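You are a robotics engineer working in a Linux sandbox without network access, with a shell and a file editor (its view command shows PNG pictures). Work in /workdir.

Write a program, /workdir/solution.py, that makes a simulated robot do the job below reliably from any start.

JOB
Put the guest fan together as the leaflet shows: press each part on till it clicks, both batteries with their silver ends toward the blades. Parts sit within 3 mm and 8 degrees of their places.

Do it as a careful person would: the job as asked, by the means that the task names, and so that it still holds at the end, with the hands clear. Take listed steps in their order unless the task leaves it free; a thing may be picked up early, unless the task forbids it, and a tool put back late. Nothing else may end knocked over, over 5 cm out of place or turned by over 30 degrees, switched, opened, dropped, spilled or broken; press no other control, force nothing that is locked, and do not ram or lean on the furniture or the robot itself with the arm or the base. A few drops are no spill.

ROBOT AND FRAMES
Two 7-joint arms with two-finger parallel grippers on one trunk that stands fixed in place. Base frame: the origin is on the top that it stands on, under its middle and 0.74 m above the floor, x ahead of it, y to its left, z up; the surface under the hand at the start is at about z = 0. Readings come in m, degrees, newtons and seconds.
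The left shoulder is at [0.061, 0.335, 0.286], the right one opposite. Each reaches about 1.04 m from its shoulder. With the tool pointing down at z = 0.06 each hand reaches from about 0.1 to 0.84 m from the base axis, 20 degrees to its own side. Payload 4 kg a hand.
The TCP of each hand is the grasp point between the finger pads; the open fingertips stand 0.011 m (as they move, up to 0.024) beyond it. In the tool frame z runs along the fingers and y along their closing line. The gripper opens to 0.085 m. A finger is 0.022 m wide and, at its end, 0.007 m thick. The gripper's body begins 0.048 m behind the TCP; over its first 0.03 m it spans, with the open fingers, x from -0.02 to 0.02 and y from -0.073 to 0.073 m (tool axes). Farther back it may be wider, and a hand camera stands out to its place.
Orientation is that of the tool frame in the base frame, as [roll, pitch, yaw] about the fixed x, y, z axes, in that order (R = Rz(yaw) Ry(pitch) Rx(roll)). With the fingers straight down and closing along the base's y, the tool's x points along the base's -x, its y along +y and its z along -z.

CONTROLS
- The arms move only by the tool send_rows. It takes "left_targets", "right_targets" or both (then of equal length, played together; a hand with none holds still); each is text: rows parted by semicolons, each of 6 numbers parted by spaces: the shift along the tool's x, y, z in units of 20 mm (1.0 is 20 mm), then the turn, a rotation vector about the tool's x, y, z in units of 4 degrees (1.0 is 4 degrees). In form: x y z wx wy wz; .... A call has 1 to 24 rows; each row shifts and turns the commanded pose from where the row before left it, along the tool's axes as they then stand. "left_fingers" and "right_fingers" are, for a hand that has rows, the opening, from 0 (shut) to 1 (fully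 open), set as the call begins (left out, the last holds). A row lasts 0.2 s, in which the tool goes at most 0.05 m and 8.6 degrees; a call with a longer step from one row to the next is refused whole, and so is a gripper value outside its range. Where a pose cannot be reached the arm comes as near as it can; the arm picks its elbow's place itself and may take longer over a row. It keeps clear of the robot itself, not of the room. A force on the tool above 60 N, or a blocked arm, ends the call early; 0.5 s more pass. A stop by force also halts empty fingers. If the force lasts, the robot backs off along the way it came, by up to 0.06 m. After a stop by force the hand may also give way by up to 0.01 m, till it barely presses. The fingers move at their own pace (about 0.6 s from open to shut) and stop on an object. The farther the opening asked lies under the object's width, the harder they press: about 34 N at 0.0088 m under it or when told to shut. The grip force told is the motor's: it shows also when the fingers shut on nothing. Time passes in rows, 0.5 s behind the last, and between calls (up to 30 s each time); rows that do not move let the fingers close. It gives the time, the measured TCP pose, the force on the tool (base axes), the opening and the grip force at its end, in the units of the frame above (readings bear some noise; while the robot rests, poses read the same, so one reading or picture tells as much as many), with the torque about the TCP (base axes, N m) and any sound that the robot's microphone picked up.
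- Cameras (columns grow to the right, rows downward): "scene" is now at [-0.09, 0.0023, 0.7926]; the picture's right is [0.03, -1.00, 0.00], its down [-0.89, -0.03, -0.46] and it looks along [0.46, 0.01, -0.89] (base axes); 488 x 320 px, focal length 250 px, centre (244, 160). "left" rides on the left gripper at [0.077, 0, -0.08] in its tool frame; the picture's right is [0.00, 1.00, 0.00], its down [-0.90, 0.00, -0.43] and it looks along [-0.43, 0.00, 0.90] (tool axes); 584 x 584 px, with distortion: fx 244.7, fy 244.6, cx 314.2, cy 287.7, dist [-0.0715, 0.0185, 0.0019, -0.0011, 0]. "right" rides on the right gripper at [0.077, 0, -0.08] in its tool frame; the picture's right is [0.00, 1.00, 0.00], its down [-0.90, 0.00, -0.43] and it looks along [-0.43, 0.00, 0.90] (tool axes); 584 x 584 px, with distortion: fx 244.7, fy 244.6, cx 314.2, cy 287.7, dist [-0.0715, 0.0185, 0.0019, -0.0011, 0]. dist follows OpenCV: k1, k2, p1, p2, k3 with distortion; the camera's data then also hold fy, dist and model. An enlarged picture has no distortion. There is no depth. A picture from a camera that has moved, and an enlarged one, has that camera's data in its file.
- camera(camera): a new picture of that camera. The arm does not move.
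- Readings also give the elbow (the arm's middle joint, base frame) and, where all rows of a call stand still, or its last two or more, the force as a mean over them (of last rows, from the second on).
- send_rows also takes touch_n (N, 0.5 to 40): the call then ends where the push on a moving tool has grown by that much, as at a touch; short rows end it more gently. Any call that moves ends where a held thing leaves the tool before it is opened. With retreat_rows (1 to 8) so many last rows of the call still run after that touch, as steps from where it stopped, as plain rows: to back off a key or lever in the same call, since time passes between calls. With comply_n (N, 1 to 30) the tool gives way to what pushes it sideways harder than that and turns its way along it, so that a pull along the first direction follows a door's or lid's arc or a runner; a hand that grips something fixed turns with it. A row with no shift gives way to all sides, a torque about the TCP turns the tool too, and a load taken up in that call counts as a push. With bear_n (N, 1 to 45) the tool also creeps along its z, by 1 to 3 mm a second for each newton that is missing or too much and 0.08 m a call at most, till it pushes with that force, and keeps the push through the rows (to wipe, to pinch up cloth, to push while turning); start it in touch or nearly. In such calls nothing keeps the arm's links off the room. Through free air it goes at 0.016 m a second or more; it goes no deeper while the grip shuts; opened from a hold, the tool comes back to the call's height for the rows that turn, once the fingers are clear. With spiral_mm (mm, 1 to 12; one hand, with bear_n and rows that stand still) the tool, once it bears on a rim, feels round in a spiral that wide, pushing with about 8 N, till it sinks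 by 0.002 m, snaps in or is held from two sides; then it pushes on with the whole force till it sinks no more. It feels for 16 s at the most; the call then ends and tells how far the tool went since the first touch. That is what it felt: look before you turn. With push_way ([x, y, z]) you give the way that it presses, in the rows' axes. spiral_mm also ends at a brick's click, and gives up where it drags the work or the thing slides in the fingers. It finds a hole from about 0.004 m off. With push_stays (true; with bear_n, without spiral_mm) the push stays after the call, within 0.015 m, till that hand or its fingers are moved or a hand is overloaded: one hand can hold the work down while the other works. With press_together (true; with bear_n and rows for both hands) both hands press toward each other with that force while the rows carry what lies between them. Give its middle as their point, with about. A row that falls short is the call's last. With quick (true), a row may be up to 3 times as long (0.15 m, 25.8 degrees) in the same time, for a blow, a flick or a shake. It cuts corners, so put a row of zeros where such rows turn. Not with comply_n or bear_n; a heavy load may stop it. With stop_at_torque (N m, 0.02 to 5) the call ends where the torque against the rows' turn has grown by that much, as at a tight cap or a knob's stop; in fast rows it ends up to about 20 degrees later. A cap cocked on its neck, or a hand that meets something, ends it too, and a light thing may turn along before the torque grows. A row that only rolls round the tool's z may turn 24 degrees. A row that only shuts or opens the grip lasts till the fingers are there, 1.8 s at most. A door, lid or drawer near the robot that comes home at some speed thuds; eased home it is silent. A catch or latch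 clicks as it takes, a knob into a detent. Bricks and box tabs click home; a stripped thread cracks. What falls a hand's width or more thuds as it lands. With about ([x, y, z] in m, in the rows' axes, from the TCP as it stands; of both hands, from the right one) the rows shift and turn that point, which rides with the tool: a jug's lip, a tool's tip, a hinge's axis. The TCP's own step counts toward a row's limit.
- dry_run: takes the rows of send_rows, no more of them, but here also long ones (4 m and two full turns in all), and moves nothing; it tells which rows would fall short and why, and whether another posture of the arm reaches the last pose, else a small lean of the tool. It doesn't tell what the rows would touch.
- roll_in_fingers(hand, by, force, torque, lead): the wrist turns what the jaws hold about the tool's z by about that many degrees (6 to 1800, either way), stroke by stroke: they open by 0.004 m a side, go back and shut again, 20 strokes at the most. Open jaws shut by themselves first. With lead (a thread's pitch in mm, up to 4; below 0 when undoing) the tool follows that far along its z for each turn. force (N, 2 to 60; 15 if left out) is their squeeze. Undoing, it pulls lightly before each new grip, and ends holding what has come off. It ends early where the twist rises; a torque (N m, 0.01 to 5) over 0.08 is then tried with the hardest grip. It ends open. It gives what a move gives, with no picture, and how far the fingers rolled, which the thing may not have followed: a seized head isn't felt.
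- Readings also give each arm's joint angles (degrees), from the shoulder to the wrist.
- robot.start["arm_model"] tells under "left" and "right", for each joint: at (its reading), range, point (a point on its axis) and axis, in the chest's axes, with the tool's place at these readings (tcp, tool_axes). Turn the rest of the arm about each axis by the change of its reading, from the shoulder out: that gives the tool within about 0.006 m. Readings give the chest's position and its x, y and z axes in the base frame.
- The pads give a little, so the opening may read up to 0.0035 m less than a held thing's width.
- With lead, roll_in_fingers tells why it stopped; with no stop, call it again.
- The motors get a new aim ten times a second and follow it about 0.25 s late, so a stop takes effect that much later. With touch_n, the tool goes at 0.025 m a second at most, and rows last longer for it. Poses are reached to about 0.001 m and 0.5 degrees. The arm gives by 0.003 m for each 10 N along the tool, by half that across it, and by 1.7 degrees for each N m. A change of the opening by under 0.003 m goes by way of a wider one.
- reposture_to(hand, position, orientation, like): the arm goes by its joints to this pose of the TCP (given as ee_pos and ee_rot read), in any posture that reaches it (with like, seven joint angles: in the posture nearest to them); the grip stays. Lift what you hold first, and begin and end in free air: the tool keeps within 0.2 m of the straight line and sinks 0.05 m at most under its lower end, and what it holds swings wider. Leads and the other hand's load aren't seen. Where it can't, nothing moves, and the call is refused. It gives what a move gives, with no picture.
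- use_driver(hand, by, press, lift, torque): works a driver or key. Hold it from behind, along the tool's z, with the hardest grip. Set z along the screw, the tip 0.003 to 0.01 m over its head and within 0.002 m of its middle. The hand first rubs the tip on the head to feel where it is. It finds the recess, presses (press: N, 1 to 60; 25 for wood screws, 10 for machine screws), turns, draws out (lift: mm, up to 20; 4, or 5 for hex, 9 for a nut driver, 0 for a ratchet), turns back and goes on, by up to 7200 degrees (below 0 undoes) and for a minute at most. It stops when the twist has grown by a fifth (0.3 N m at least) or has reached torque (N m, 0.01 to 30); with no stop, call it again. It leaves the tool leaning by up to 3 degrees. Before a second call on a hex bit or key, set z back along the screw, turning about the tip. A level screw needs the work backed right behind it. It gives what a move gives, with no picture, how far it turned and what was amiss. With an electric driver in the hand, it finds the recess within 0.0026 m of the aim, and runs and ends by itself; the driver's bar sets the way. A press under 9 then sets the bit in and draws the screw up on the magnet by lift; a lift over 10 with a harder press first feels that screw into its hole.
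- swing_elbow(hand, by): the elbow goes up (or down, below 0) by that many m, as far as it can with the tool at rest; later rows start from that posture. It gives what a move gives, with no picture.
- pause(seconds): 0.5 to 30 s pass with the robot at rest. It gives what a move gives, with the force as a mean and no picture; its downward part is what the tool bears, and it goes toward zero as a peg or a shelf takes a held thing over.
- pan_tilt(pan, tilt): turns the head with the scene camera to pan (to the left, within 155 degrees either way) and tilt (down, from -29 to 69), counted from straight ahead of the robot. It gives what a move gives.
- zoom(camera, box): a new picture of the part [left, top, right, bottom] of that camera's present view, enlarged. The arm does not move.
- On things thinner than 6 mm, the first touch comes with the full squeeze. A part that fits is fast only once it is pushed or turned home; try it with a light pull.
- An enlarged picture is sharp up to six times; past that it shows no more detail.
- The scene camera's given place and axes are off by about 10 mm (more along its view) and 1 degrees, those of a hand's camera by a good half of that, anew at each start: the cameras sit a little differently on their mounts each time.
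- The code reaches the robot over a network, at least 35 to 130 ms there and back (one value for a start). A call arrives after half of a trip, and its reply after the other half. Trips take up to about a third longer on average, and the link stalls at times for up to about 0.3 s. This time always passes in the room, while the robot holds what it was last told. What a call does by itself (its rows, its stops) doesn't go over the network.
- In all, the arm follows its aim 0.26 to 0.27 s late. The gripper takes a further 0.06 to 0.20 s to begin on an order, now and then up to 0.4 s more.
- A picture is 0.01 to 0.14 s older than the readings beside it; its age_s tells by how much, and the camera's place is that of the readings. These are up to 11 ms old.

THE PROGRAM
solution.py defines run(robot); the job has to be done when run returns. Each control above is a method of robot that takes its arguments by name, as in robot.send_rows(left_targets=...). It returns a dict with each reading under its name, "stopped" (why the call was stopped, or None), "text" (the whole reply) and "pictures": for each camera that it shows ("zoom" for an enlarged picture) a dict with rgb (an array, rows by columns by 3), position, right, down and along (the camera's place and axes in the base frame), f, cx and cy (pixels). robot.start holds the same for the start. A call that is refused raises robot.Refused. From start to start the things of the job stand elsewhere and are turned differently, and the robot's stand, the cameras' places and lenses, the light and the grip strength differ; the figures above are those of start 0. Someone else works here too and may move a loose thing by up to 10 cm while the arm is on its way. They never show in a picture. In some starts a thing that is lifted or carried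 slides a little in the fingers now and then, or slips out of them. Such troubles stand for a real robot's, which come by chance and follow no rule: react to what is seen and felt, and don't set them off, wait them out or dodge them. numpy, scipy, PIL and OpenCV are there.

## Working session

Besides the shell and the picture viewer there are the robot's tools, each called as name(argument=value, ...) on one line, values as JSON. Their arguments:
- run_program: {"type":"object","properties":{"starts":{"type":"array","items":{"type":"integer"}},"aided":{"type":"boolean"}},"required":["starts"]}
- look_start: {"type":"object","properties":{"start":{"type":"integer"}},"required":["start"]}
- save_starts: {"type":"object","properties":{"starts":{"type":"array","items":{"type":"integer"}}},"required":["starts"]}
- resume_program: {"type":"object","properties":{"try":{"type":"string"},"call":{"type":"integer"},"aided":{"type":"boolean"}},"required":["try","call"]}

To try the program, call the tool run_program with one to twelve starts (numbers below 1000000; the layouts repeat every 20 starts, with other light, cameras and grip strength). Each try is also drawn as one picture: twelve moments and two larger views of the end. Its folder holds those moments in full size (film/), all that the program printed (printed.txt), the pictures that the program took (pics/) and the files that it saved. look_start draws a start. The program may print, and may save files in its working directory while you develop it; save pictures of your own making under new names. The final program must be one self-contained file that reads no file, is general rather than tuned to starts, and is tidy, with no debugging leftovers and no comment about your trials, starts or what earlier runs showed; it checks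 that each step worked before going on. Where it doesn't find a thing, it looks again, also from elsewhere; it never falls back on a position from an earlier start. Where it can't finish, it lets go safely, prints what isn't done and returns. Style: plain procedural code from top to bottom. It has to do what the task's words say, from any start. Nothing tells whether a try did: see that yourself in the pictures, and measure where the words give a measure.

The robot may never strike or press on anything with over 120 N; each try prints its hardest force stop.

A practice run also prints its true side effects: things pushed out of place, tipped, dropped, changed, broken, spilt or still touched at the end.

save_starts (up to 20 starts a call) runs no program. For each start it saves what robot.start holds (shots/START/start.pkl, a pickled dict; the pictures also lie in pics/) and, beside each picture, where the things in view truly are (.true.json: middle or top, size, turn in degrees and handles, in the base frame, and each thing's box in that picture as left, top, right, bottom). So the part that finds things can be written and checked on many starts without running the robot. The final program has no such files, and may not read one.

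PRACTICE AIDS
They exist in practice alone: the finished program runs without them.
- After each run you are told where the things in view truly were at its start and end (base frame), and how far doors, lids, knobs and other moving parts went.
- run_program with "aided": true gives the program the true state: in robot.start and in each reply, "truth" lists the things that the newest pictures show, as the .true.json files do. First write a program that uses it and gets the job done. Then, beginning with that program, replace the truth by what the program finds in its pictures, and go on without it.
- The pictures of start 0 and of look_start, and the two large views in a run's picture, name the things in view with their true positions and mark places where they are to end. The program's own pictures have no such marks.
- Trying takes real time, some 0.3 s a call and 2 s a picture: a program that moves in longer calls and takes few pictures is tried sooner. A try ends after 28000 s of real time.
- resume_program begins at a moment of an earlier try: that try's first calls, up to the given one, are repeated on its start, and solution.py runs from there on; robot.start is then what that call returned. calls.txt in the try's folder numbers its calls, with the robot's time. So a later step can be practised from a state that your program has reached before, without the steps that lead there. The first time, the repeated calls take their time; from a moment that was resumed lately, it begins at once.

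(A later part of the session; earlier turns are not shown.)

```bash
cd /workdir && ls && ls src runs && cat src/p1.py
```

```text
ba.py
ba2.py
ba3.py
base.py
base2.py
cal0.pkl
devutil.py
geo1.py
geo2.py
geo3.py
geo4.py
lay.py
m.png
m2.png
mont.py
pics
reach.py
runs
shots
solution.py
src
start0
runs:
002_start0
003_start0
004_start0
005_start0
006_start0
007_start12
007_start5
008_start20
008_start21
008_start22
008_start23
008_start24
008_start25
008_start26
008_start27
008_start28
008_start29

src:
p1.py
p2.py
"""Put the guest fan together: motor, rotor, rotor cap, guard, two batteries, cover, switch cap.

Lengths are in metres, angles in degrees. A pose is a pair (position, rotation matrix).
"""
import cv2
import numpy as np
from scipy.ndimage import map_coordinates
from scipy.optimize import least_squares
from scipy.spatial.transform import Rotation

UP = np.array([0.0, 0.0, 1.0])
HANDS = ("left", "right")
SIDE = {"left": 1, "right": -1}
SHOULDER = {"left": np.array([0.061, 0.335, 0.286]), "right": np.array([0.061, -0.335, 0.286])}
UPPER_ARM, FOREARM, HAND_LENGTH = 0.421, 0.314, 0.31
FULL_OPENING = 0.085

state = {}


class Trouble(Exception):
    """A step did not go as planned and has to be begun again."""


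# ---------------------------------------------------------------- geometry

def unit(v):
    return v / max(np.linalg.norm(v), 1e-12)


def wrap(angle):
    return (angle + 180.0) % 360.0 - 180.0


def turn(axis, angle):
    return Rotation.from_euler(axis, angle, degrees=True).as_matrix()


def heading(v):
    return float(np.degrees(np.arctan2(v[1], v[0])))


def towards(angle):
    return np.array([np.cos(np.radians(angle)), np.sin(np.radians(angle)), 0.0])


def tool_axes(yaw, lean=0.0):
    """Fingers down, the camera looking towards yaw, the wrist leaning that way by lean."""
    return turn("z", yaw) @ np.diag([-1.0, 1.0, -1.0]) @ turn("y", lean)


def tool_yaw(R):
    return heading(R[:, 1]) - 90.0


def fingertip(width):
    """How far the fingertips stand beyond the TCP at this opening."""
    return float(np.interp(width, [0, 0.015, 0.026, 0.038, 0.051, 0.065, 0.085],
                           [0.0238, 0.0242, 0.0238, 0.0229, 0.0208, 0.0176, 0.011]))


def wrist_from_shoulder(hand, pose):
    return pose[0] - HAND_LENGTH * pose[1][:, 2] - SHOULDER[hand]


def wrist_twist(hand, pose):
    """About the last joint's angle: 0 with the camera on the side away from the shoulder."""
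    return wrap(tool_yaw(pose[1]) + 180.0 - heading(wrist_from_shoulder(hand, pose)))


def upright_posture(hand, pose):
    """Rough joint angles for this pose with the elbow on top."""
    w = wrist_from_shoulder(hand, pose)
    span = min(np.linalg.norm(w), UPPER_ARM + FOREARM - 0.001)
    bend = np.arccos((span ** 2 - UPPER_ARM ** 2 - FOREARM ** 2) / (2 * UPPER_ARM * FOREARM))
    lift = np.arccos(w[2] / np.linalg.norm(w)) - np.arctan2(FOREARM * np.sin(bend), UPPER_ARM + FOREARM * np.cos(bend))
    out = np.degrees(np.arcsin(pose[1][:, 2] @ towards(heading(w))))
    lift, bend = np.degrees([lift, bend])
    joints = [-SIDE[hand] * heading(w), lift, 0, bend, 0, 180 - lift - bend - out, -SIDE[hand] * wrist_twist(hand, pose)]
    return [float(j) for j in joints]


# ---------------------------------------------------------------- moving

def call(control, **arguments):
    reply = getattr(state["robot"], control)(**arguments)
    if "left_ee_pos" in reply:
        state["reading"] = reply
    return reply


def reading(hand, name):
    return state["reading"][hand + "_" + name]


def measured(hand):
    return (np.array(reading(hand, "ee_pos"), float),
            Rotation.from_euler("xyz", reading(hand, "ee_rot"), degrees=True).as_matrix())


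def rows_through(start, poses, step=0.04, swing=8.0):
    """The rows that lead from start through poses, and the pose that each row ends at."""
    rows, ends = [], []
    p, R = start
    for goal, axes in poses:
        twist = Rotation.from_matrix(R.T @ axes).as_rotvec()
        count = int(max(1, np.ceil(np.linalg.norm(goal - p) / step), np.ceil(np.degrees(np.linalg.norm(twist)) / swing)))
        shift, part_turn = (goal - p) / count, Rotation.from_rotvec(twist / count).as_matrix()
        for _ in range(count):
            rows.append(np.r_[R.T @ shift / 0.02, np.degrees(twist) / count / 4])
            p, R = p + shift, R @ part_turn
            ends.append((p, R))
    return rows, ends


def as_text(rows):
    return "; ".join(" ".join("%.4f" % v for v in row) for row in rows)


def follow(hand, poses, step=0.04, opening=None, rest=0, **options):
    """Send the hand through poses. Returns why it was stopped, or None."""
    rows, ends = rows_through(state["aim"][hand], poses, step)
    rows, ends = rows + [np.zeros(6)] * rest, ends + ends[-1:] * rest
    if opening is not None:
        options[hand + "_fingers"] = float(np.clip(opening / FULL_OPENING, 0, 1))
    state["parked"][hand] = False
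    for first in range(0, len(rows), 24):
        before = state["aim"][hand][0]
        reply = call("send_rows", **{hand + "_targets": as_text(rows[first:first + 24])}, **options)
        state["aim"][hand] = ends[first:first + 24][-1]
        state["heard"] += [line for line in reply["text"].splitlines() if "sound" in line or "click" in line]
        if reply["stopped"]:
            p, R = measured(hand)
            if "as was asked" in reply["stopped"]:
                way = unit(state["aim"][hand][0] - before)
                p, R = before + way * ((p - before) @ way), state["aim"][hand][1]
            state["aim"][hand] = (p, R)
            return reply["stopped"]
    return None


def move(hand, poses, **options):
    """Move through free air; the aim is kept in step with where the hand really goes."""
    stopped = follow(hand, poses, **options)
    if stopped:
        raise Trouble("the %s hand was stopped: %s" % (hand, stopped))
    (p, R), (at, axes) = state["aim"][hand], measured(hand)
    off = Rotation.from_matrix(R.T @ axes).as_rotvec()
    state["aim"][hand] = (p + 0.3 * (at - p), R @ Rotation.from_rotvec(0.3 * off).as_matrix())


def park_pose(hand):
    out = 10.0 * SIDE[hand]
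    R = tool_axes(out + 180, 30)
    return SHOULDER[hand] + 0.28 * towards(out) + 0.49 * UP + HAND_LENGTH * R[:, 2], R


def reposture(hand, pose):
    angles = Rotation.from_matrix(pose[1]).as_euler("xyz", degrees=True)
    reply = call("reposture_to", hand=hand, position=pose[0].tolist(), orientation=angles.tolist(),
                 like=upright_posture(hand, pose))
    state["aim"][hand] = measured(hand)
    return reply
```

```bash
cd /workdir && cat src/p2.py && cat devutil.py && cat mont.py && tail -40 solution.py && cat reach.py
```

```text
# ---------------------------------------------------------------- pictures

def project(picture, points):
    """Pixels of points in the base frame."""
    d = points - picture["position"]
    depth = np.maximum(d @ picture["along"], 1e-3)
    x, y = d @ picture["right"] / depth, d @ picture["down"] / depth
    if "dist" in picture:
        k1, k2, p1, p2, k3 = picture["dist"]
        r2 = np.minimum(x * x + y * y, 4.0)
        g = 1 + k1 * r2 + k2 * r2 ** 2 + k3 * r2 ** 3
        x, y = x * g + 2 * p1 * x * y + p2 * (r2 + 2 * x * x), y * g + p1 * (r2 + 2 * y * y) + 2 * p2 * x * y
    return np.stack([picture["cx"] + picture["f"] * x, picture["cy"] + picture.get("fy", picture["f"]) * y], -1)


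def camera_axes(picture):
    return np.c_[picture["right"], picture["down"], picture["along"]]


def with_pose(picture, position, axes):
    return dict(picture, position=position, right=axes[:, 0], down=axes[:, 1], along=axes[:, 2])


def corrected(picture, mount):
    """The picture with its camera shifted and turned by the error of its mount."""
    axes = camera_axes(picture)
    return with_pose(picture, picture["position"] + axes @ mount[:3], axes @ Rotation.from_rotvec(mount[3:6]).as_matrix())


def enlarge(camera, view, points):
    """An enlarged picture of that camera that holds these points."""
    height, width = view["rgb"].shape[:2]
    pixels = project(view, points)
    low, high = pixels.min(0), pixels.max(0)
    half = np.clip((high - low) / 2, 8, [width / 2, height / 2])
    middle = np.clip((low + high) / 2, half, [width, height] - half)
    box = [int(round(v)) for v in np.r_[middle - half, middle + half]]
    return call("zoom", camera=camera, box=box)["pictures"]["zoom"]
import json,glob,cv2,numpy as np
def loadpic(f):
    d=json.load(open(f[:-4]+'.json'))
    for k in('position','right','down','along','dist'):
        if k in d: d[k]=np.array(d[k],float)
    d['rgb']=cv2.imread(f)[:,:,::-1].copy()
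    return d
from scipy.optimize import least_squares
from scipy.spatial.transform import Rotation as Rot
from base import project
def corr(p,x):
    R=np.c_[p['right'],p['down'],p['along']]
    q=dict(p);q['position']=p['position']+R@x[:3];R2=R@Rot.from_rotvec(x[3:6]).as_matrix()
    q['right'],q['down'],q['along']=R2.T
    return q
def ortho(p,c,z,half,res,yaw=0):
    n=int(2*half/res) if np.isscalar(half) else None
    hx,hy=(half,half) if np.isscalar(half) else half
    a=np.arange(-hx,hx+res/2,res);b=np.arange(hy,-hy-res/2,-res)
    A,B=np.meshgrid(a,b);cs,sn=np.cos(np.radians(yaw)),np.sin(np.radians(yaw))
    P=np.c_[c[0]+A.ravel()*cs-B.ravel()*sn,c[1]+A.ravel()*sn+B.ravel()*cs,np.full(A.size,z)]
    uv=project(p,P).astype(np.float32).reshape(A.shape+(2,))
    return cv2.remap(p['rgb'],uv[...,0],uv[...,1],cv2.INTER_CUBIC)
def tri(pics,uvs):
    A=np.zeros((3,3));b=np.zeros(3)
    for p,(u,v) in zip(pics,uvs):
        d=p['along']+p['right']*(u-p['cx'])/p['f']+p['down']*(v-p['cy'])/p['f'];d/=np.linalg.norm(d)
        M=np.eye(3)-np.outer(d,d);A+=M;b+=M@p['position']
    return np.linalg.solve(A,b)
import sys,cv2,numpy as np
out=sys.argv[1];n=int(sys.argv[2]);sc=float(sys.argv[3])
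ims=[cv2.imread(f) for f in sys.argv[4:]]
ims=[cv2.resize(i,None,fx=sc,fy=sc,interpolation=cv2.INTER_CUBIC if sc>1 else cv2.INTER_AREA) for i in ims]
H=max(i.shape[0] for i in ims);W=max(i.shape[1] for i in ims)
M=np.zeros((H*((len(ims)+n-1)//n),W*n,3),np.uint8)
for k,i in enumerate(ims):
    cv2.putText(i,sys.argv[4+k].split('/')[-1][:-4],(3,14),0,0.45,(0,255,255),1)
    M[k//n*H:k//n*H+i.shape[0],k%n*W:k%n*W+i.shape[1]]=i
cv2.imwrite(out,M)
        g = 1 + k1 * r2 + k2 * r2 ** 2 + k3 * r2 ** 3
        x, y = x * g + 2 * p1 * x * y + p2 * (r2 + 2 * x * x), y * g + p1 * (r2 + 2 * y * y) + 2 * p2 * x * y
    return np.stack([picture["cx"] + picture["f"] * x, picture["cy"] + picture.get("fy", picture["f"]) * y], -1)


def camera_axes(picture):
    return np.c_[picture["right"], picture["down"], picture["along"]]


def with_pose(picture, position, axes):
    return dict(picture, position=position, right=axes[:, 0], down=axes[:, 1], along=axes[:, 2])


def corrected(picture, mount):
    """The picture with its camera shifted and turned by the error of its mount."""
    axes = camera_axes(picture)
    return with_pose(picture, picture["position"] + axes @ mount[:3], axes @ Rotation.from_rotvec(mount[3:6]).as_matrix())


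def enlarge(camera, view, points):
    """An enlarged picture of that camera that holds these points."""
    height, width = view["rgb"].shape[:2]
    pixels = project(view, points)
    low, high = pixels.min(0), pixels.max(0)
    half = np.clip((high - low) / 2, 8, [width / 2, height / 2])
    middle = np.clip((low + high) / 2, half, [width, height] - half)
    box = [int(round(v)) for v in np.r_[middle - half, middle + half]]
    return call("zoom", camera=camera, box=box)["pictures"]["zoom"]
def run(robot):
    state.update(robot=robot,reading=robot.start,heard=[],parked={})
    state['aim']={h:measured(h) for h in HANDS}
    for h in HANDS:
        p,R=state['aim'][h]
        move(h,[(np.r_[p[:2],0.42],R)])
        r=reposture(h,park_pose(h))
    call('pan_tilt',pan=0,tilt=62)
    p=robot.camera(camera='scene')['pictures']['scene']
    for x0,x1 in((0.03,0.31),(0.31,0.64)):
      for y0,y1 in((-0.63,-0.21),(-0.21,0.21),(0.21,0.63)):
        enlarge('scene',p,np.array([[x,y,0.012] for x in(x0-.01,x1+.01) for y in(y0-.01,y1+.01)]))
import json,numpy as np
SH={'L':np.array([0.061,0.335]),'R':np.array([0.061,-0.335])}
def things(s):
    T={}
    for c in ['scene','right','left']:
        for t in json.load(open(f'shots/{s}/pics/000_{c}.true.json'))['things']: T[(t['name'],tuple(t['centre']))]=t
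    return list(T.values())
if __name__=='__main__':
  for s in range(20):
    o=''
    for t in things(s):
        n=t['name'];c=np.array(t['centre'][:2])
        if 'tray' in n or 'leaf' in n: continue
        pts=[(n.split()[-1][:3] if 'cap' not in n else n[:1]+'cap',c)]
        if n=='fan body':
            u=np.array([np.cos(np.radians(t['yaw'])),np.sin(np.radians(t['yaw']))]);pts=[('HEAD',c-u*.0725),('END',c+u*.09)]
        for k,p in pts:
            d=[np.linalg.norm(p-SH[h]) for h in'LR'];ok=''.join(h for h,x in zip('LR',d) if 0.29<x<0.70)
            o+=' %s:%s'%(k,ok if ok else '!(%.2f,%.2f)'%tuple(d))
    print(s,o)
```

```bash
cd /workdir && cat base.py base2.py && cat geo2.py && cat ba3.py && ls runs/003_start0/pics runs/006_start0/pics | head -120 && python reach.py
```

```text
import numpy as np, cv2, pickle, math
from scipy.spatial.transform import Rotation as Rot
S={}
def note(r):
    S['r']=r
    return r
def pose(h):
    r=S['r']
    return np.array(r[h+'_ee_pos'],float), Rot.from_euler('xyz',r[h+'_ee_rot'],degrees=True).as_matrix()
def down(yaw,pitch=0):
    return Rot.from_euler('z',yaw,degrees=True).as_matrix()@np.diag([-1.,1,-1])@Rot.from_euler('y',pitch,degrees=True).as_matrix()
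def rows_to(p0,R0,p1,R1,step=0.04,turn=8.0):
    rv=Rot.from_matrix(R0.T@R1).as_rotvec()
    n=max(1,int(math.ceil(max(np.linalg.norm(p1-p0)/step,np.degrees(np.linalg.norm(rv))/turn))))
    rows=[];R=R0
    for i in range(n):
        rows.append(np.r_[R.T@(p1-p0)/n/0.02,np.degrees(rv)/n/4])
        R=R@Rot.from_rotvec(rv/n).as_matrix()
    return rows
def txt(rows): return '; '.join(' '.join('%.4f'%v for v in r) for r in rows)
def move(robot,h,p,R=None,fingers=None,step=0.04,**kw):
    p0,R0=pose(h)
    if R is None: R=R0
    rows=rows_to(p0,R0,np.array(p,float),R,step)
    while rows:
        a={h+'_targets':txt(rows[:24])};rows=rows[24:]
        if fingers is not None: a[h+'_fingers']=fingers
        r=note(robot.send_rows(**a,**kw))
        if r['stopped']: print('stopped',r['stopped']);break
    return r
def project(pic,P):
    d=np.atleast_2d(P)-pic['position']
    z=d@pic['along'];x=d@pic['right']/z;y=d@pic['down']/z
    if 'dist' in pic:
        k1,k2,p1,p2,k3=pic['dist'];r2=x*x+y*y;g=1+k1*r2+k2*r2*r2+k3*r2**3
        x,y=x*g+2*p1*x*y+p2*(r2+2*x*x),y*g+p1*(r2+2*y*y)+2*p2*x*y
    return np.c_[pic['cx']+pic['f']*x,pic['cy']+pic.get('fy',pic['f'])*y]
def campic(h):
    p,R=pose(h);c=dict(S['cam'][h])
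    c['position']=p+R@c['position']
    for k in('right','down','along'): c[k]=R@c[k]
    return c
def init(robot):
    note(robot.start);S['cam']={}
    for h in('left','right'):
        p,R=pose(h);c={k:v for k,v in robot.start['pictures'][h].items() if k!='rgb'}
        c['position']=R.T@(c['position']-p)
        for k in('right','down','along'): c[k]=R.T@c[k]
        S['cam'][h]=c
def zoomat(robot,h,P,half):
    u,v=project(campic(h),np.array(P))[0]
    u=np.clip(u,half,584-half);v=np.clip(v,half,584-half)
    r=robot.zoom(camera=h,box=[int(u-half),int(v-half),int(u+half),int(v+half)])
    return r
CMD={}
def tip(w): return float(np.interp(w,[0,0.015,0.026,0.038,0.051,0.065,0.085],[0.0238,0.0242,0.0238,0.0229,0.0208,0.0176,0.011]))
def sounds(r): return [l for l in r['text'].split('\n') if 'sound' in l or 'click' in l or 'heard' in l]
def mv(robot,h,p,R=None,fingers=None,step=0.04,still=0,learn=0.3,**kw):
    if h not in CMD: CMD[h]=pose(h)
    p0,R0=CMD[h]
    if R is None: R=R0
    p=np.array(p,float)
    rows=rows_to(p0,R0,p,R,step)+[np.zeros(6)]*still
    while rows:
        a={h+'_targets':txt(rows[:24])};rows=rows[24:]
        if fingers is not None: a[h+'_fingers']=fingers
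        r=note(robot.send_rows(**a,**kw))
        if r['stopped']:
            m,_=pose(h);d=(p-p0)/max(np.linalg.norm(p-p0),1e-9)
            CMD[h]=(p0+d*((m-p0)@d),R);return r
    m,Rm=pose(h)
    CMD[h]=(p+learn*(m-p),R@Rot.from_rotvec(learn*Rot.from_matrix(R.T@Rm).as_rotvec()).as_matrix())
    return r
def settle(robot,h,p,R,tol=0.0004):
    mv(robot,h,p,R,step=0.02)
    for i in range(6):
        e=np.array(p)-pose(h)[0];e[2]=0
        if np.linalg.norm(e)<tol: break
        mv(robot,h,CMD[h][0]+e*0.6,learn=0)
    print('   settled',i,(e*1e3).round(1))
def show(tag,h):
    r=S['r'];print(tag,r['t'],(np.array(r[h+'_ee_pos'])*1e3).round(1).tolist(),r[h+'_ee_rot'],r[h+'_wrist_force'],r[h+'_gripper_width'],r[h+'_finger_force'],(r['stopped'] or '')[:30],sounds(r))
def yawturn(robot,h,p,yaw):
    cur=YAW[h];n=int(abs(yaw-cur)//150)+1;p0=CMD[h][0] if h in CMD else pose(h)[0]
    for i in range(1,n+1): mv(robot,h,p0+(np.array(p)-p0)*i/n,down(cur+(yaw-cur)*i/n))
    YAW[h]=yaw
YAW={'left':0,'right':0}
from devutil import *
import pickle,sys
from scipy.ndimage import map_coordinates,gaussian_filter
C=pickle.load(open('cal0.pkl','rb'))
def L(i,h): return corr(loadpic('runs/003_start0/pics/%03d_zoom.png'%i),C[h])
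def circ(x,t): return np.c_[x[0]+x[3]*np.cos(t),x[1]+x[3]*np.sin(t),np.full(len(t),x[2])]
def fit(pics,x,win=(6,4,3,2),free=(0,1,2,3),arcs=None):
    x=np.array(x,float)*1e-3;free=list(free)
    for w in win:
        E=[]
        for k,p in enumerate(pics):
            t=np.radians(np.arange(0,360,3.)) if arcs is None or arcs[k] is None else np.radians(np.arange(*arcs[k],3.))
            g=gaussian_filter(np.log(p['rgb'].astype(float)+10),(0.8,0.8,0))
            a=project(p,circ(x,t));b=project(p,circ(x,t+0.01));n=(b-a)[:,::-1]*[1,-1];n/=np.linalg.norm(n,axis=1)[:,None]
            s=np.arange(-w-1,w+1.01,0.25);Q=a[:,None]+n[:,None]*s[None,:,None]
            V=np.stack([map_coordinates(g[...,c],[Q[...,1],Q[...,0]],order=1,mode='nearest') for c in range(3)],-1)
            G=np.linalg.norm(V[:,8:]-V[:,:-8],axis=2);j=G.argmax(1)
            ok=(a>3).all(1)&(a<580).all(1)
            E.append((p,t[ok],(a+n*s[4:-4][j][:,None])[ok],n[ok],np.minimum(G.max(1),0.2)[ok]/0.2))
        def res(y):
            z=x.copy();z[free]=y
            return np.concatenate([((project(p,circ(z,t))-q)*n).sum(1)*wt for p,t,q,n,wt in E])
        s=least_squares(res,x[free],loss='cauchy',f_scale=0.7,x_scale=1e-3);x[free]=s.x
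    return x*1e3,np.median(abs(s.fun))
def draw(pics,xs,out,sc=1.5):
    ims=[]
    for p in pics:
        im=cv2.resize(p['rgb'][:,:,::-1],None,fx=sc,fy=sc,interpolation=cv2.INTER_CUBIC)
        im=(255*(im/255.)**0.7).astype(np.uint8)
        for x in xs:
            for q in project(p,circ(np.array(x)*1e-3,np.radians(np.arange(0,360,6.)))):
                cv2.circle(im,tuple(np.round((q+.5)*sc-.5).astype(int)),1,(255,0,255),-1)
        ims.append(im)
    return np.hstack(ims)
if __name__=='__main__':
  rows=[]
  for name,pics,xs in [
   ('body',[L(3,'right'),L(6,'right')],[(203,58,26,49),(203,58,26,51),(203,58,10,15),(203,58,10,12.5),(203,58,3,12.5)]),
   ('motor',[L(37,'left'),L(39,'left')],[(200,162,20,11.5),(200,162,30,0.8)]),
   ('rotor',[L(41,'left'),L(44,'left')],[(301,343,22,10),(301,343,27,1.5)]),
   ]:
    rows.append(draw(pics,xs,None))
  cv2.imwrite('m.png',np.vstack(rows))
from devutil import *
import pickle
X0=np.array([[.29026,.04099,.0128],[.34604,.02939,.0128]])
C=pickle.load(open('cal0.pkl','rb'))
D=[]
for h,fs in((0,sorted(glob.glob('runs/004_start0/pics/*zoom.png'))+['runs/003_start0/pics/%03d_zoom.png'%i for i in(8,13)]),(1,sorted(glob.glob('runs/005_start0/pics/*zoom.png'))[:7])):
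  for f in fs:
    p=loadpic(f)
    im=p['rgb'].astype(float)+1
    red=np.log(im[...,0]/im[...,1])
    m=(red>0.55).astype(np.uint8)
    n,l,st,ce=cv2.connectedComponentsWithStats(m)
    pr=project(corr(p,C[['right','left'][h]]),X0)
    for k in(0,1):
        for j in range(1,n):
            if st[j,4]>300 and np.linalg.norm(ce[j]-pr[k])<10: D.append((h,p,k,ce[j],f))
def res(x): return np.concatenate([(project(corr(p,x[6*h:6*h+6]),x[12+3*k:15+3*k])[0]-o)/p['f']*180 for h,p,k,o,f in D])
s=least_squares(res,np.r_[C['right'],C['left'],X0.ravel()],x_scale=1e-3)
sd=np.sqrt(np.diag(np.linalg.inv(s.jac.T@s.jac)))*s.fun.std()
print((s.x*1e3).round(2).reshape(-1,6),(sd*1e3).round(2).reshape(-1,6),s.fun.std())
for d,r in zip(D,s.fun.reshape(-1,2)): print(d[4][-28:],d[2],r.round(2),d[1]['age_s'])
pickle.dump({'right':s.x[:6],'left':s.x[6:12],'X':s.x[12:].reshape(2,3)},open('cal0.pkl','wb'))
runs/003_start0/pics:
000_left.json
000_left.png
000_right.json
000_right.png
000_scene.json
000_scene.png
003_zoom.json
003_zoom.png
006_zoom.json
006_zoom.png
008_zoom.json
008_zoom.png
010_zoom.json
010_zoom.png
013_zoom.json
013_zoom.png
015_zoom.json
015_zoom.png
017_zoom.json
017_zoom.png
019_zoom.json
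019_zoom.png
022_zoom.json
022_zoom.png
024_zoom.json
024_zoom.png
026_zoom.json
026_zoom.png
028_zoom.json
028_zoom.png
031_zoom.json
031_zoom.png
033_zoom.json
033_zoom.png
037_zoom.json
037_zoom.png
039_zoom.json
039_zoom.png
041_zoom.json
041_zoom.png
044_zoom.json
044_zoom.png
046_zoom.json
046_zoom.png
049_zoom.json
049_zoom.png
051_zoom.json
051_zoom.png
053_zoom.json
053_zoom.png

runs/006_start0/pics:
000_left.json
000_left.png
000_right.json
000_right.png
000_scene.json
000_scene.png
014_zoom.json
014_zoom.png
016_zoom.json
016_zoom.png
041_zoom.json
041_zoom.png
046_zoom.json
046_zoom.png
059_zoom.json
059_zoom.png
061_zoom.json
061_zoom.png
089_zoom.json
089_zoom.png
094_zoom.json
094_zoom.png
107_zoom.json
107_zoom.png
109_zoom.json
109_zoom.png
133_zoom.json
133_zoom.png
138_zoom.json
138_zoom.png
147_zoom.json
147_zoom.png
149_zoom.json
149_zoom.png
188_zoom.json
188_zoom.png
192_zoom.json
192_zoom.png
199_zoom.json
199_zoom.png
201_zoom.json
201_zoom.png
239_zoom.json
239_zoom.png
243_zoom.json
243_zoom.png
0  HEAD:LR END:LR mot:R rot:!(0.24,0.72) rcap:LR gua:L bat:LR bat:LR cov:LR scap:LR
1  HEAD:LR END:LR mot:L rot:R rcap:LR gua:L bat:LR bat:!(0.72,0.28) cov:R scap:L
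2  HEAD:LR END:LR mot:LR rot:R rcap:L gua:R bat:L bat:L cov:LR scap:L
3  HEAD:LR END:LR mot:LR rot:R rcap:LR gua:LR bat:R bat:L cov:L scap:L
4  HEAD:LR END:LR mot:R rot:R rcap:LR gua:LR bat:LR bat:R cov:L scap:LR
5  HEAD:R END:LR mot:!(0.15,0.74) rot:LR rcap:R gua:!(0.25,0.77) bat:LR bat:LR cov:LR scap:L
6  HEAD:LR END:LR mot:LR rot:R rcap:LR gua:L bat:LR bat:LR cov:R scap:L
7  HEAD:LR END:LR rot:R rcap:R gua:LR bat:LR bat:L cov:R scap:L
8  HEAD:LR END:LR mot:LR rot:R rcap:L gua:LR bat:L bat:L cov:R scap:R
9  HEAD:LR END:LR mot:R rot:!(0.24,0.80) rcap:R gua:L bat:LR bat:L cov:L scap:LR
10  HEAD:LR END:LR mot:LR rot:!(0.24,0.76) rcap:R gua:L bat:LR bat:LR cov:LR scap:R
11  HEAD:LR END:LR mot:LR rot:!(0.26,0.80) rcap:!(0.14,0.70) gua:L bat:LR bat:L cov:LR scap:L
12  HEAD:LR END:LR mot:R rot:R rcap:LR gua:LR bat:!(0.72,0.28) bat:L cov:L scap:L
13  HEAD:LR END:LR mot:R rot:!(0.16,0.72) rcap:R gua:L bat:LR bat:L cov:!(0.73,0.28) scap:LR
14  HEAD:LR END:LR mot:L rot:R rcap:LR gua:LR bat:L bat:LR cov:R scap:R
15  HEAD:R END:LR mot:R rot:!(0.19,0.73) rcap:R gua:L bat:L bat:L cov:LR
16  HEAD:LR END:LR mot:R rot:R rcap:LR gua:L bat:LR bat:LR cov:LR scap:L
17  HEAD:LR END:LR mot:R rot:R rcap:R gua:L bat:LR bat:L cov:L scap:R
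18  HEAD:LR END:LR mot:LR rot:LR rcap:R gua:L bat:LR bat:LR cov:R scap:!(0.76,0.22)
19  HEAD:LR END:LR mot:LR rot:R rcap:LR gua:LR bat:LR bat:LR cov:R scap:R
```

View /workdir/start0/pics/000_scene.png

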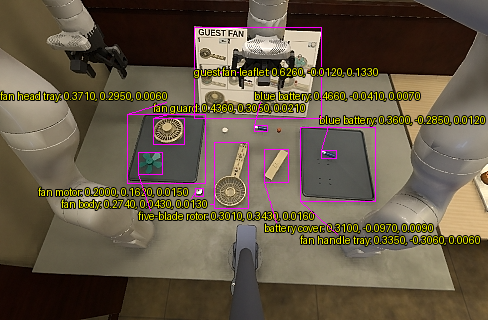

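```bash
cd /workdir && P=runs/003_start0/pics; python mont.py m.png 4 0.62 $P/003_zoom.png $P/006_zoom.png $P/008_zoom.png $P/010_zoom.png $P/015_zoom.png $P/019_zoom.png $P/024_zoom.png $P/028_zoom.png $P/037_zoom.png $P/039_zoom.png $P/044_zoom.png $P/049_zoom.png; python mont.py m2.png 5 0.5 runs/006_start0/pics/*zoom.png; cat runs/006_start0/printed.txt | head -60
```

```text
   settled 4 [-0.3 -0.2  0. ]
fan motor at 19.4 [200.6, 162.0, 50.2] [-179.4, 0.1, 0.1] [0.4, -0.2, -0.3] 0.0375 0.1  []
fan motor grip 21.4 [201.0, 161.4, 52.7] [-179.5, 0.3, 0.0] [0.0, 0.3, 8.3] 0.0002 23.7  []
   settled 3 [-0.2 -0.2  0. ]
fan motor over 28.4 [203.8, 57.4, 67.7] [-179.6, 0.2, -20.0] [-0.2, -0.1, 0.8] 0.0002 26.9  []
   14.1 [0.1 0.8] [-0.3, -0.8, 0.3] [] 
   12.8 [0.1 0.6] [0.3, 0.5, -0.1] [] 
   11.7 [0.2 1.8] [-0.4, -0.8, -0.3] [] 
   11.1 [0.2 0.6] [-0.1, -0.1, -0.1] [] 
   10.0 [0.1 0.8] [-1.0, 0.1, 0.2] [] 
   9.1 [0.1 1.8] [0.3, 0.6, -0.5] [] 
   9.1 [0.1 1.8] [-0.3, -0.5, 0.8] [] 
   7.3 [-0.8  1.6] [-0.1, -0.5, -0.6] [] 
   6.0 [-0.2  1.3] [0.2, 1.5, -1.1] [] 
   4.8 [0.2 1.1] [-0.3, 0.3, 0.0] [] 
   3.8 [-0.2  1.5] [0.8, 0.6, -0.4] [] 
   2.9 [-0.   1.4] [-0.3, -0.5, 0.5] [] 
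   1.7 [-0.2  1.2] [-0.6, 0.1, 0.1] [] 
   1.7 [-0.1  1.2] [0.4, 0.1, -0.6] [] 
   0.5 [0.2 1.2] [-0.8, 0.2, -0.2] [] 
   {'name': 'fan body', 'centre': [0.367, 0.042, 0.013], 'size': [0.249, 0.104, 0.026], 'yaw': -9.0, 'tilt': 0, 'foot_top_z': [0.0, 0.026]}
   {'name': 'fan motor', 'centre': [0.2, 0.162, 0.015], 'size': [0.024, 0.024, 0.03], 'yaw': -36.0, 'tilt': 0, 'foot_top_z': [0.0, 0.03]}
   settled 5 [-4. 38.  0.]
five-blade rotor at 61.0 [308.1, 307.7, 94.4] [-177.0, -2.0, -17.6] [-0.1, 0.3, 0.6] 0.0381 0.1 stopped in row 1 (left hand):  []
five-blade rotor grip 63.0 [308.1, 307.5, 94.4] [-177.0, -2.1, -17.8] [0.1, 0.3, 0.3] 0.0 27.4  []
   settled 5 [0.2 1.3 0. ]
five-blade rotor over 72.7 [222.1, 50.2, 123.2] [-177.8, -0.6, -33.7] [-1.2, -0.7, -0.1] 0.0 27.0  []
   31.3 [4.7 6.6] [0.0, 0.1, -0.5] [] 
   30.3 [6.  6.7] [0.3, 0.1, 0.2] [] 
   29.3 [5.9 6.9] [0.0, -0.3, -0.3] [] 
   28.3 [5.8 6.6] [-0.6, 0.5, 0.8] [] 
   27.5 [5.8 6.7] [-0.9, 0.8, -0.6] [] 
   26.3 [5.9 6.7] [0.3, 0.6, -0.5] [] 
   25.1 [5.9 6.5] [-0.2, -0.6, 0.1] [] 
   24.2 [6.  6.7] [0.3, -0.8, 0.2] [] 
   22.8 [5.9 6.5] [-0.1, -0.2, -0.2] [] 
   21.8 [5.8 6.4] [0.1, 0.1, -0.6] [] 
   20.8 [5.9 6.4] [0.8, 0.0, 0.3] [] 
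   19.6 [4.8 6.5] [-0.6, 0.5, 0.1] [] 
   18.6 [5.1 6.5] [0.3, -0.7, 0.6] [] 
   17.6 [5.  6.4] [0.6, -0.1, 0.3] [] 
   {'name': 'fan body', 'centre': [0.367, 0.042, 0.013], 'size': [0.249, 0.104, 0.026], 'yaw': -9.0, 'tilt': 0, 'foot_top_z': [0.0, 0.026]}
   {'name': 'five-blade rotor', 'centre': [0.301, 0.343, 0.016], 'size': [0.082, 0.085, 0.022], 'yaw': -105.0, 'tilt': 0, 'foot_top_z': [0.005, 0.027]}
   settled 5 [-0.7  0.6  0. ]
rotor cap at 103.1 [450.5, 94.7, 28.6] [-179.5, 0.4, -93.3] [-0.1, 0.6, -0.7] 0.036 0.1  []
rotor cap grip 105.1 [450.4, 94.6, 28.6] [-179.6, 0.4, -93.0] [0.1, 0.5, 0.1] 0.021 33.5  []
   settled 4 [-0.2  0.3  0. ]
rotor cap over 113.7 [203.0, 57.1, 76.4] [-179.7, 0.0, -21.2] [0.3, 1.0, -0.6] 0.021 33.9  []
   46.9 [ 0.4 -0. ] [-0.3, -0.1, 0.1] [] 
   45.4 [-0.2 -0.2] [-0.3, -0.4, -0.9] [] 
   44.4 [-0.1 -0.3] [0.3, -0.5, 1.2] [] 
   43.3 [ 0.7 -0.3] [0.2, -0.8, -0.4] [] 
   42.4 [ 0.6 -0.3] [0.0, -0.1, -0.4] [] 
   41.4 [ 0.7 -0.4] [0.3, 0.0, -0.7] [] 
   40.4 [-0.1 -0.3] [0.3, 0.9, -1.1] [] 
   39.5 [ 0.2 -0.2] [-0.3, 0.2, -0.7] [] 
   38.3 [-0.1 -0.3] [0.1, 0.6, 0.8] [] 
   37.5 [ 0.3 -0.9] [-0.3, -0.1, -0.8] [] 
   36.4 [ 0.4 -0.8] [0.3, 0.0, -0.1] [] 
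   35.5 [ 0.3 -0.8] [-0.8, 0.0, 0.6] [] 
```

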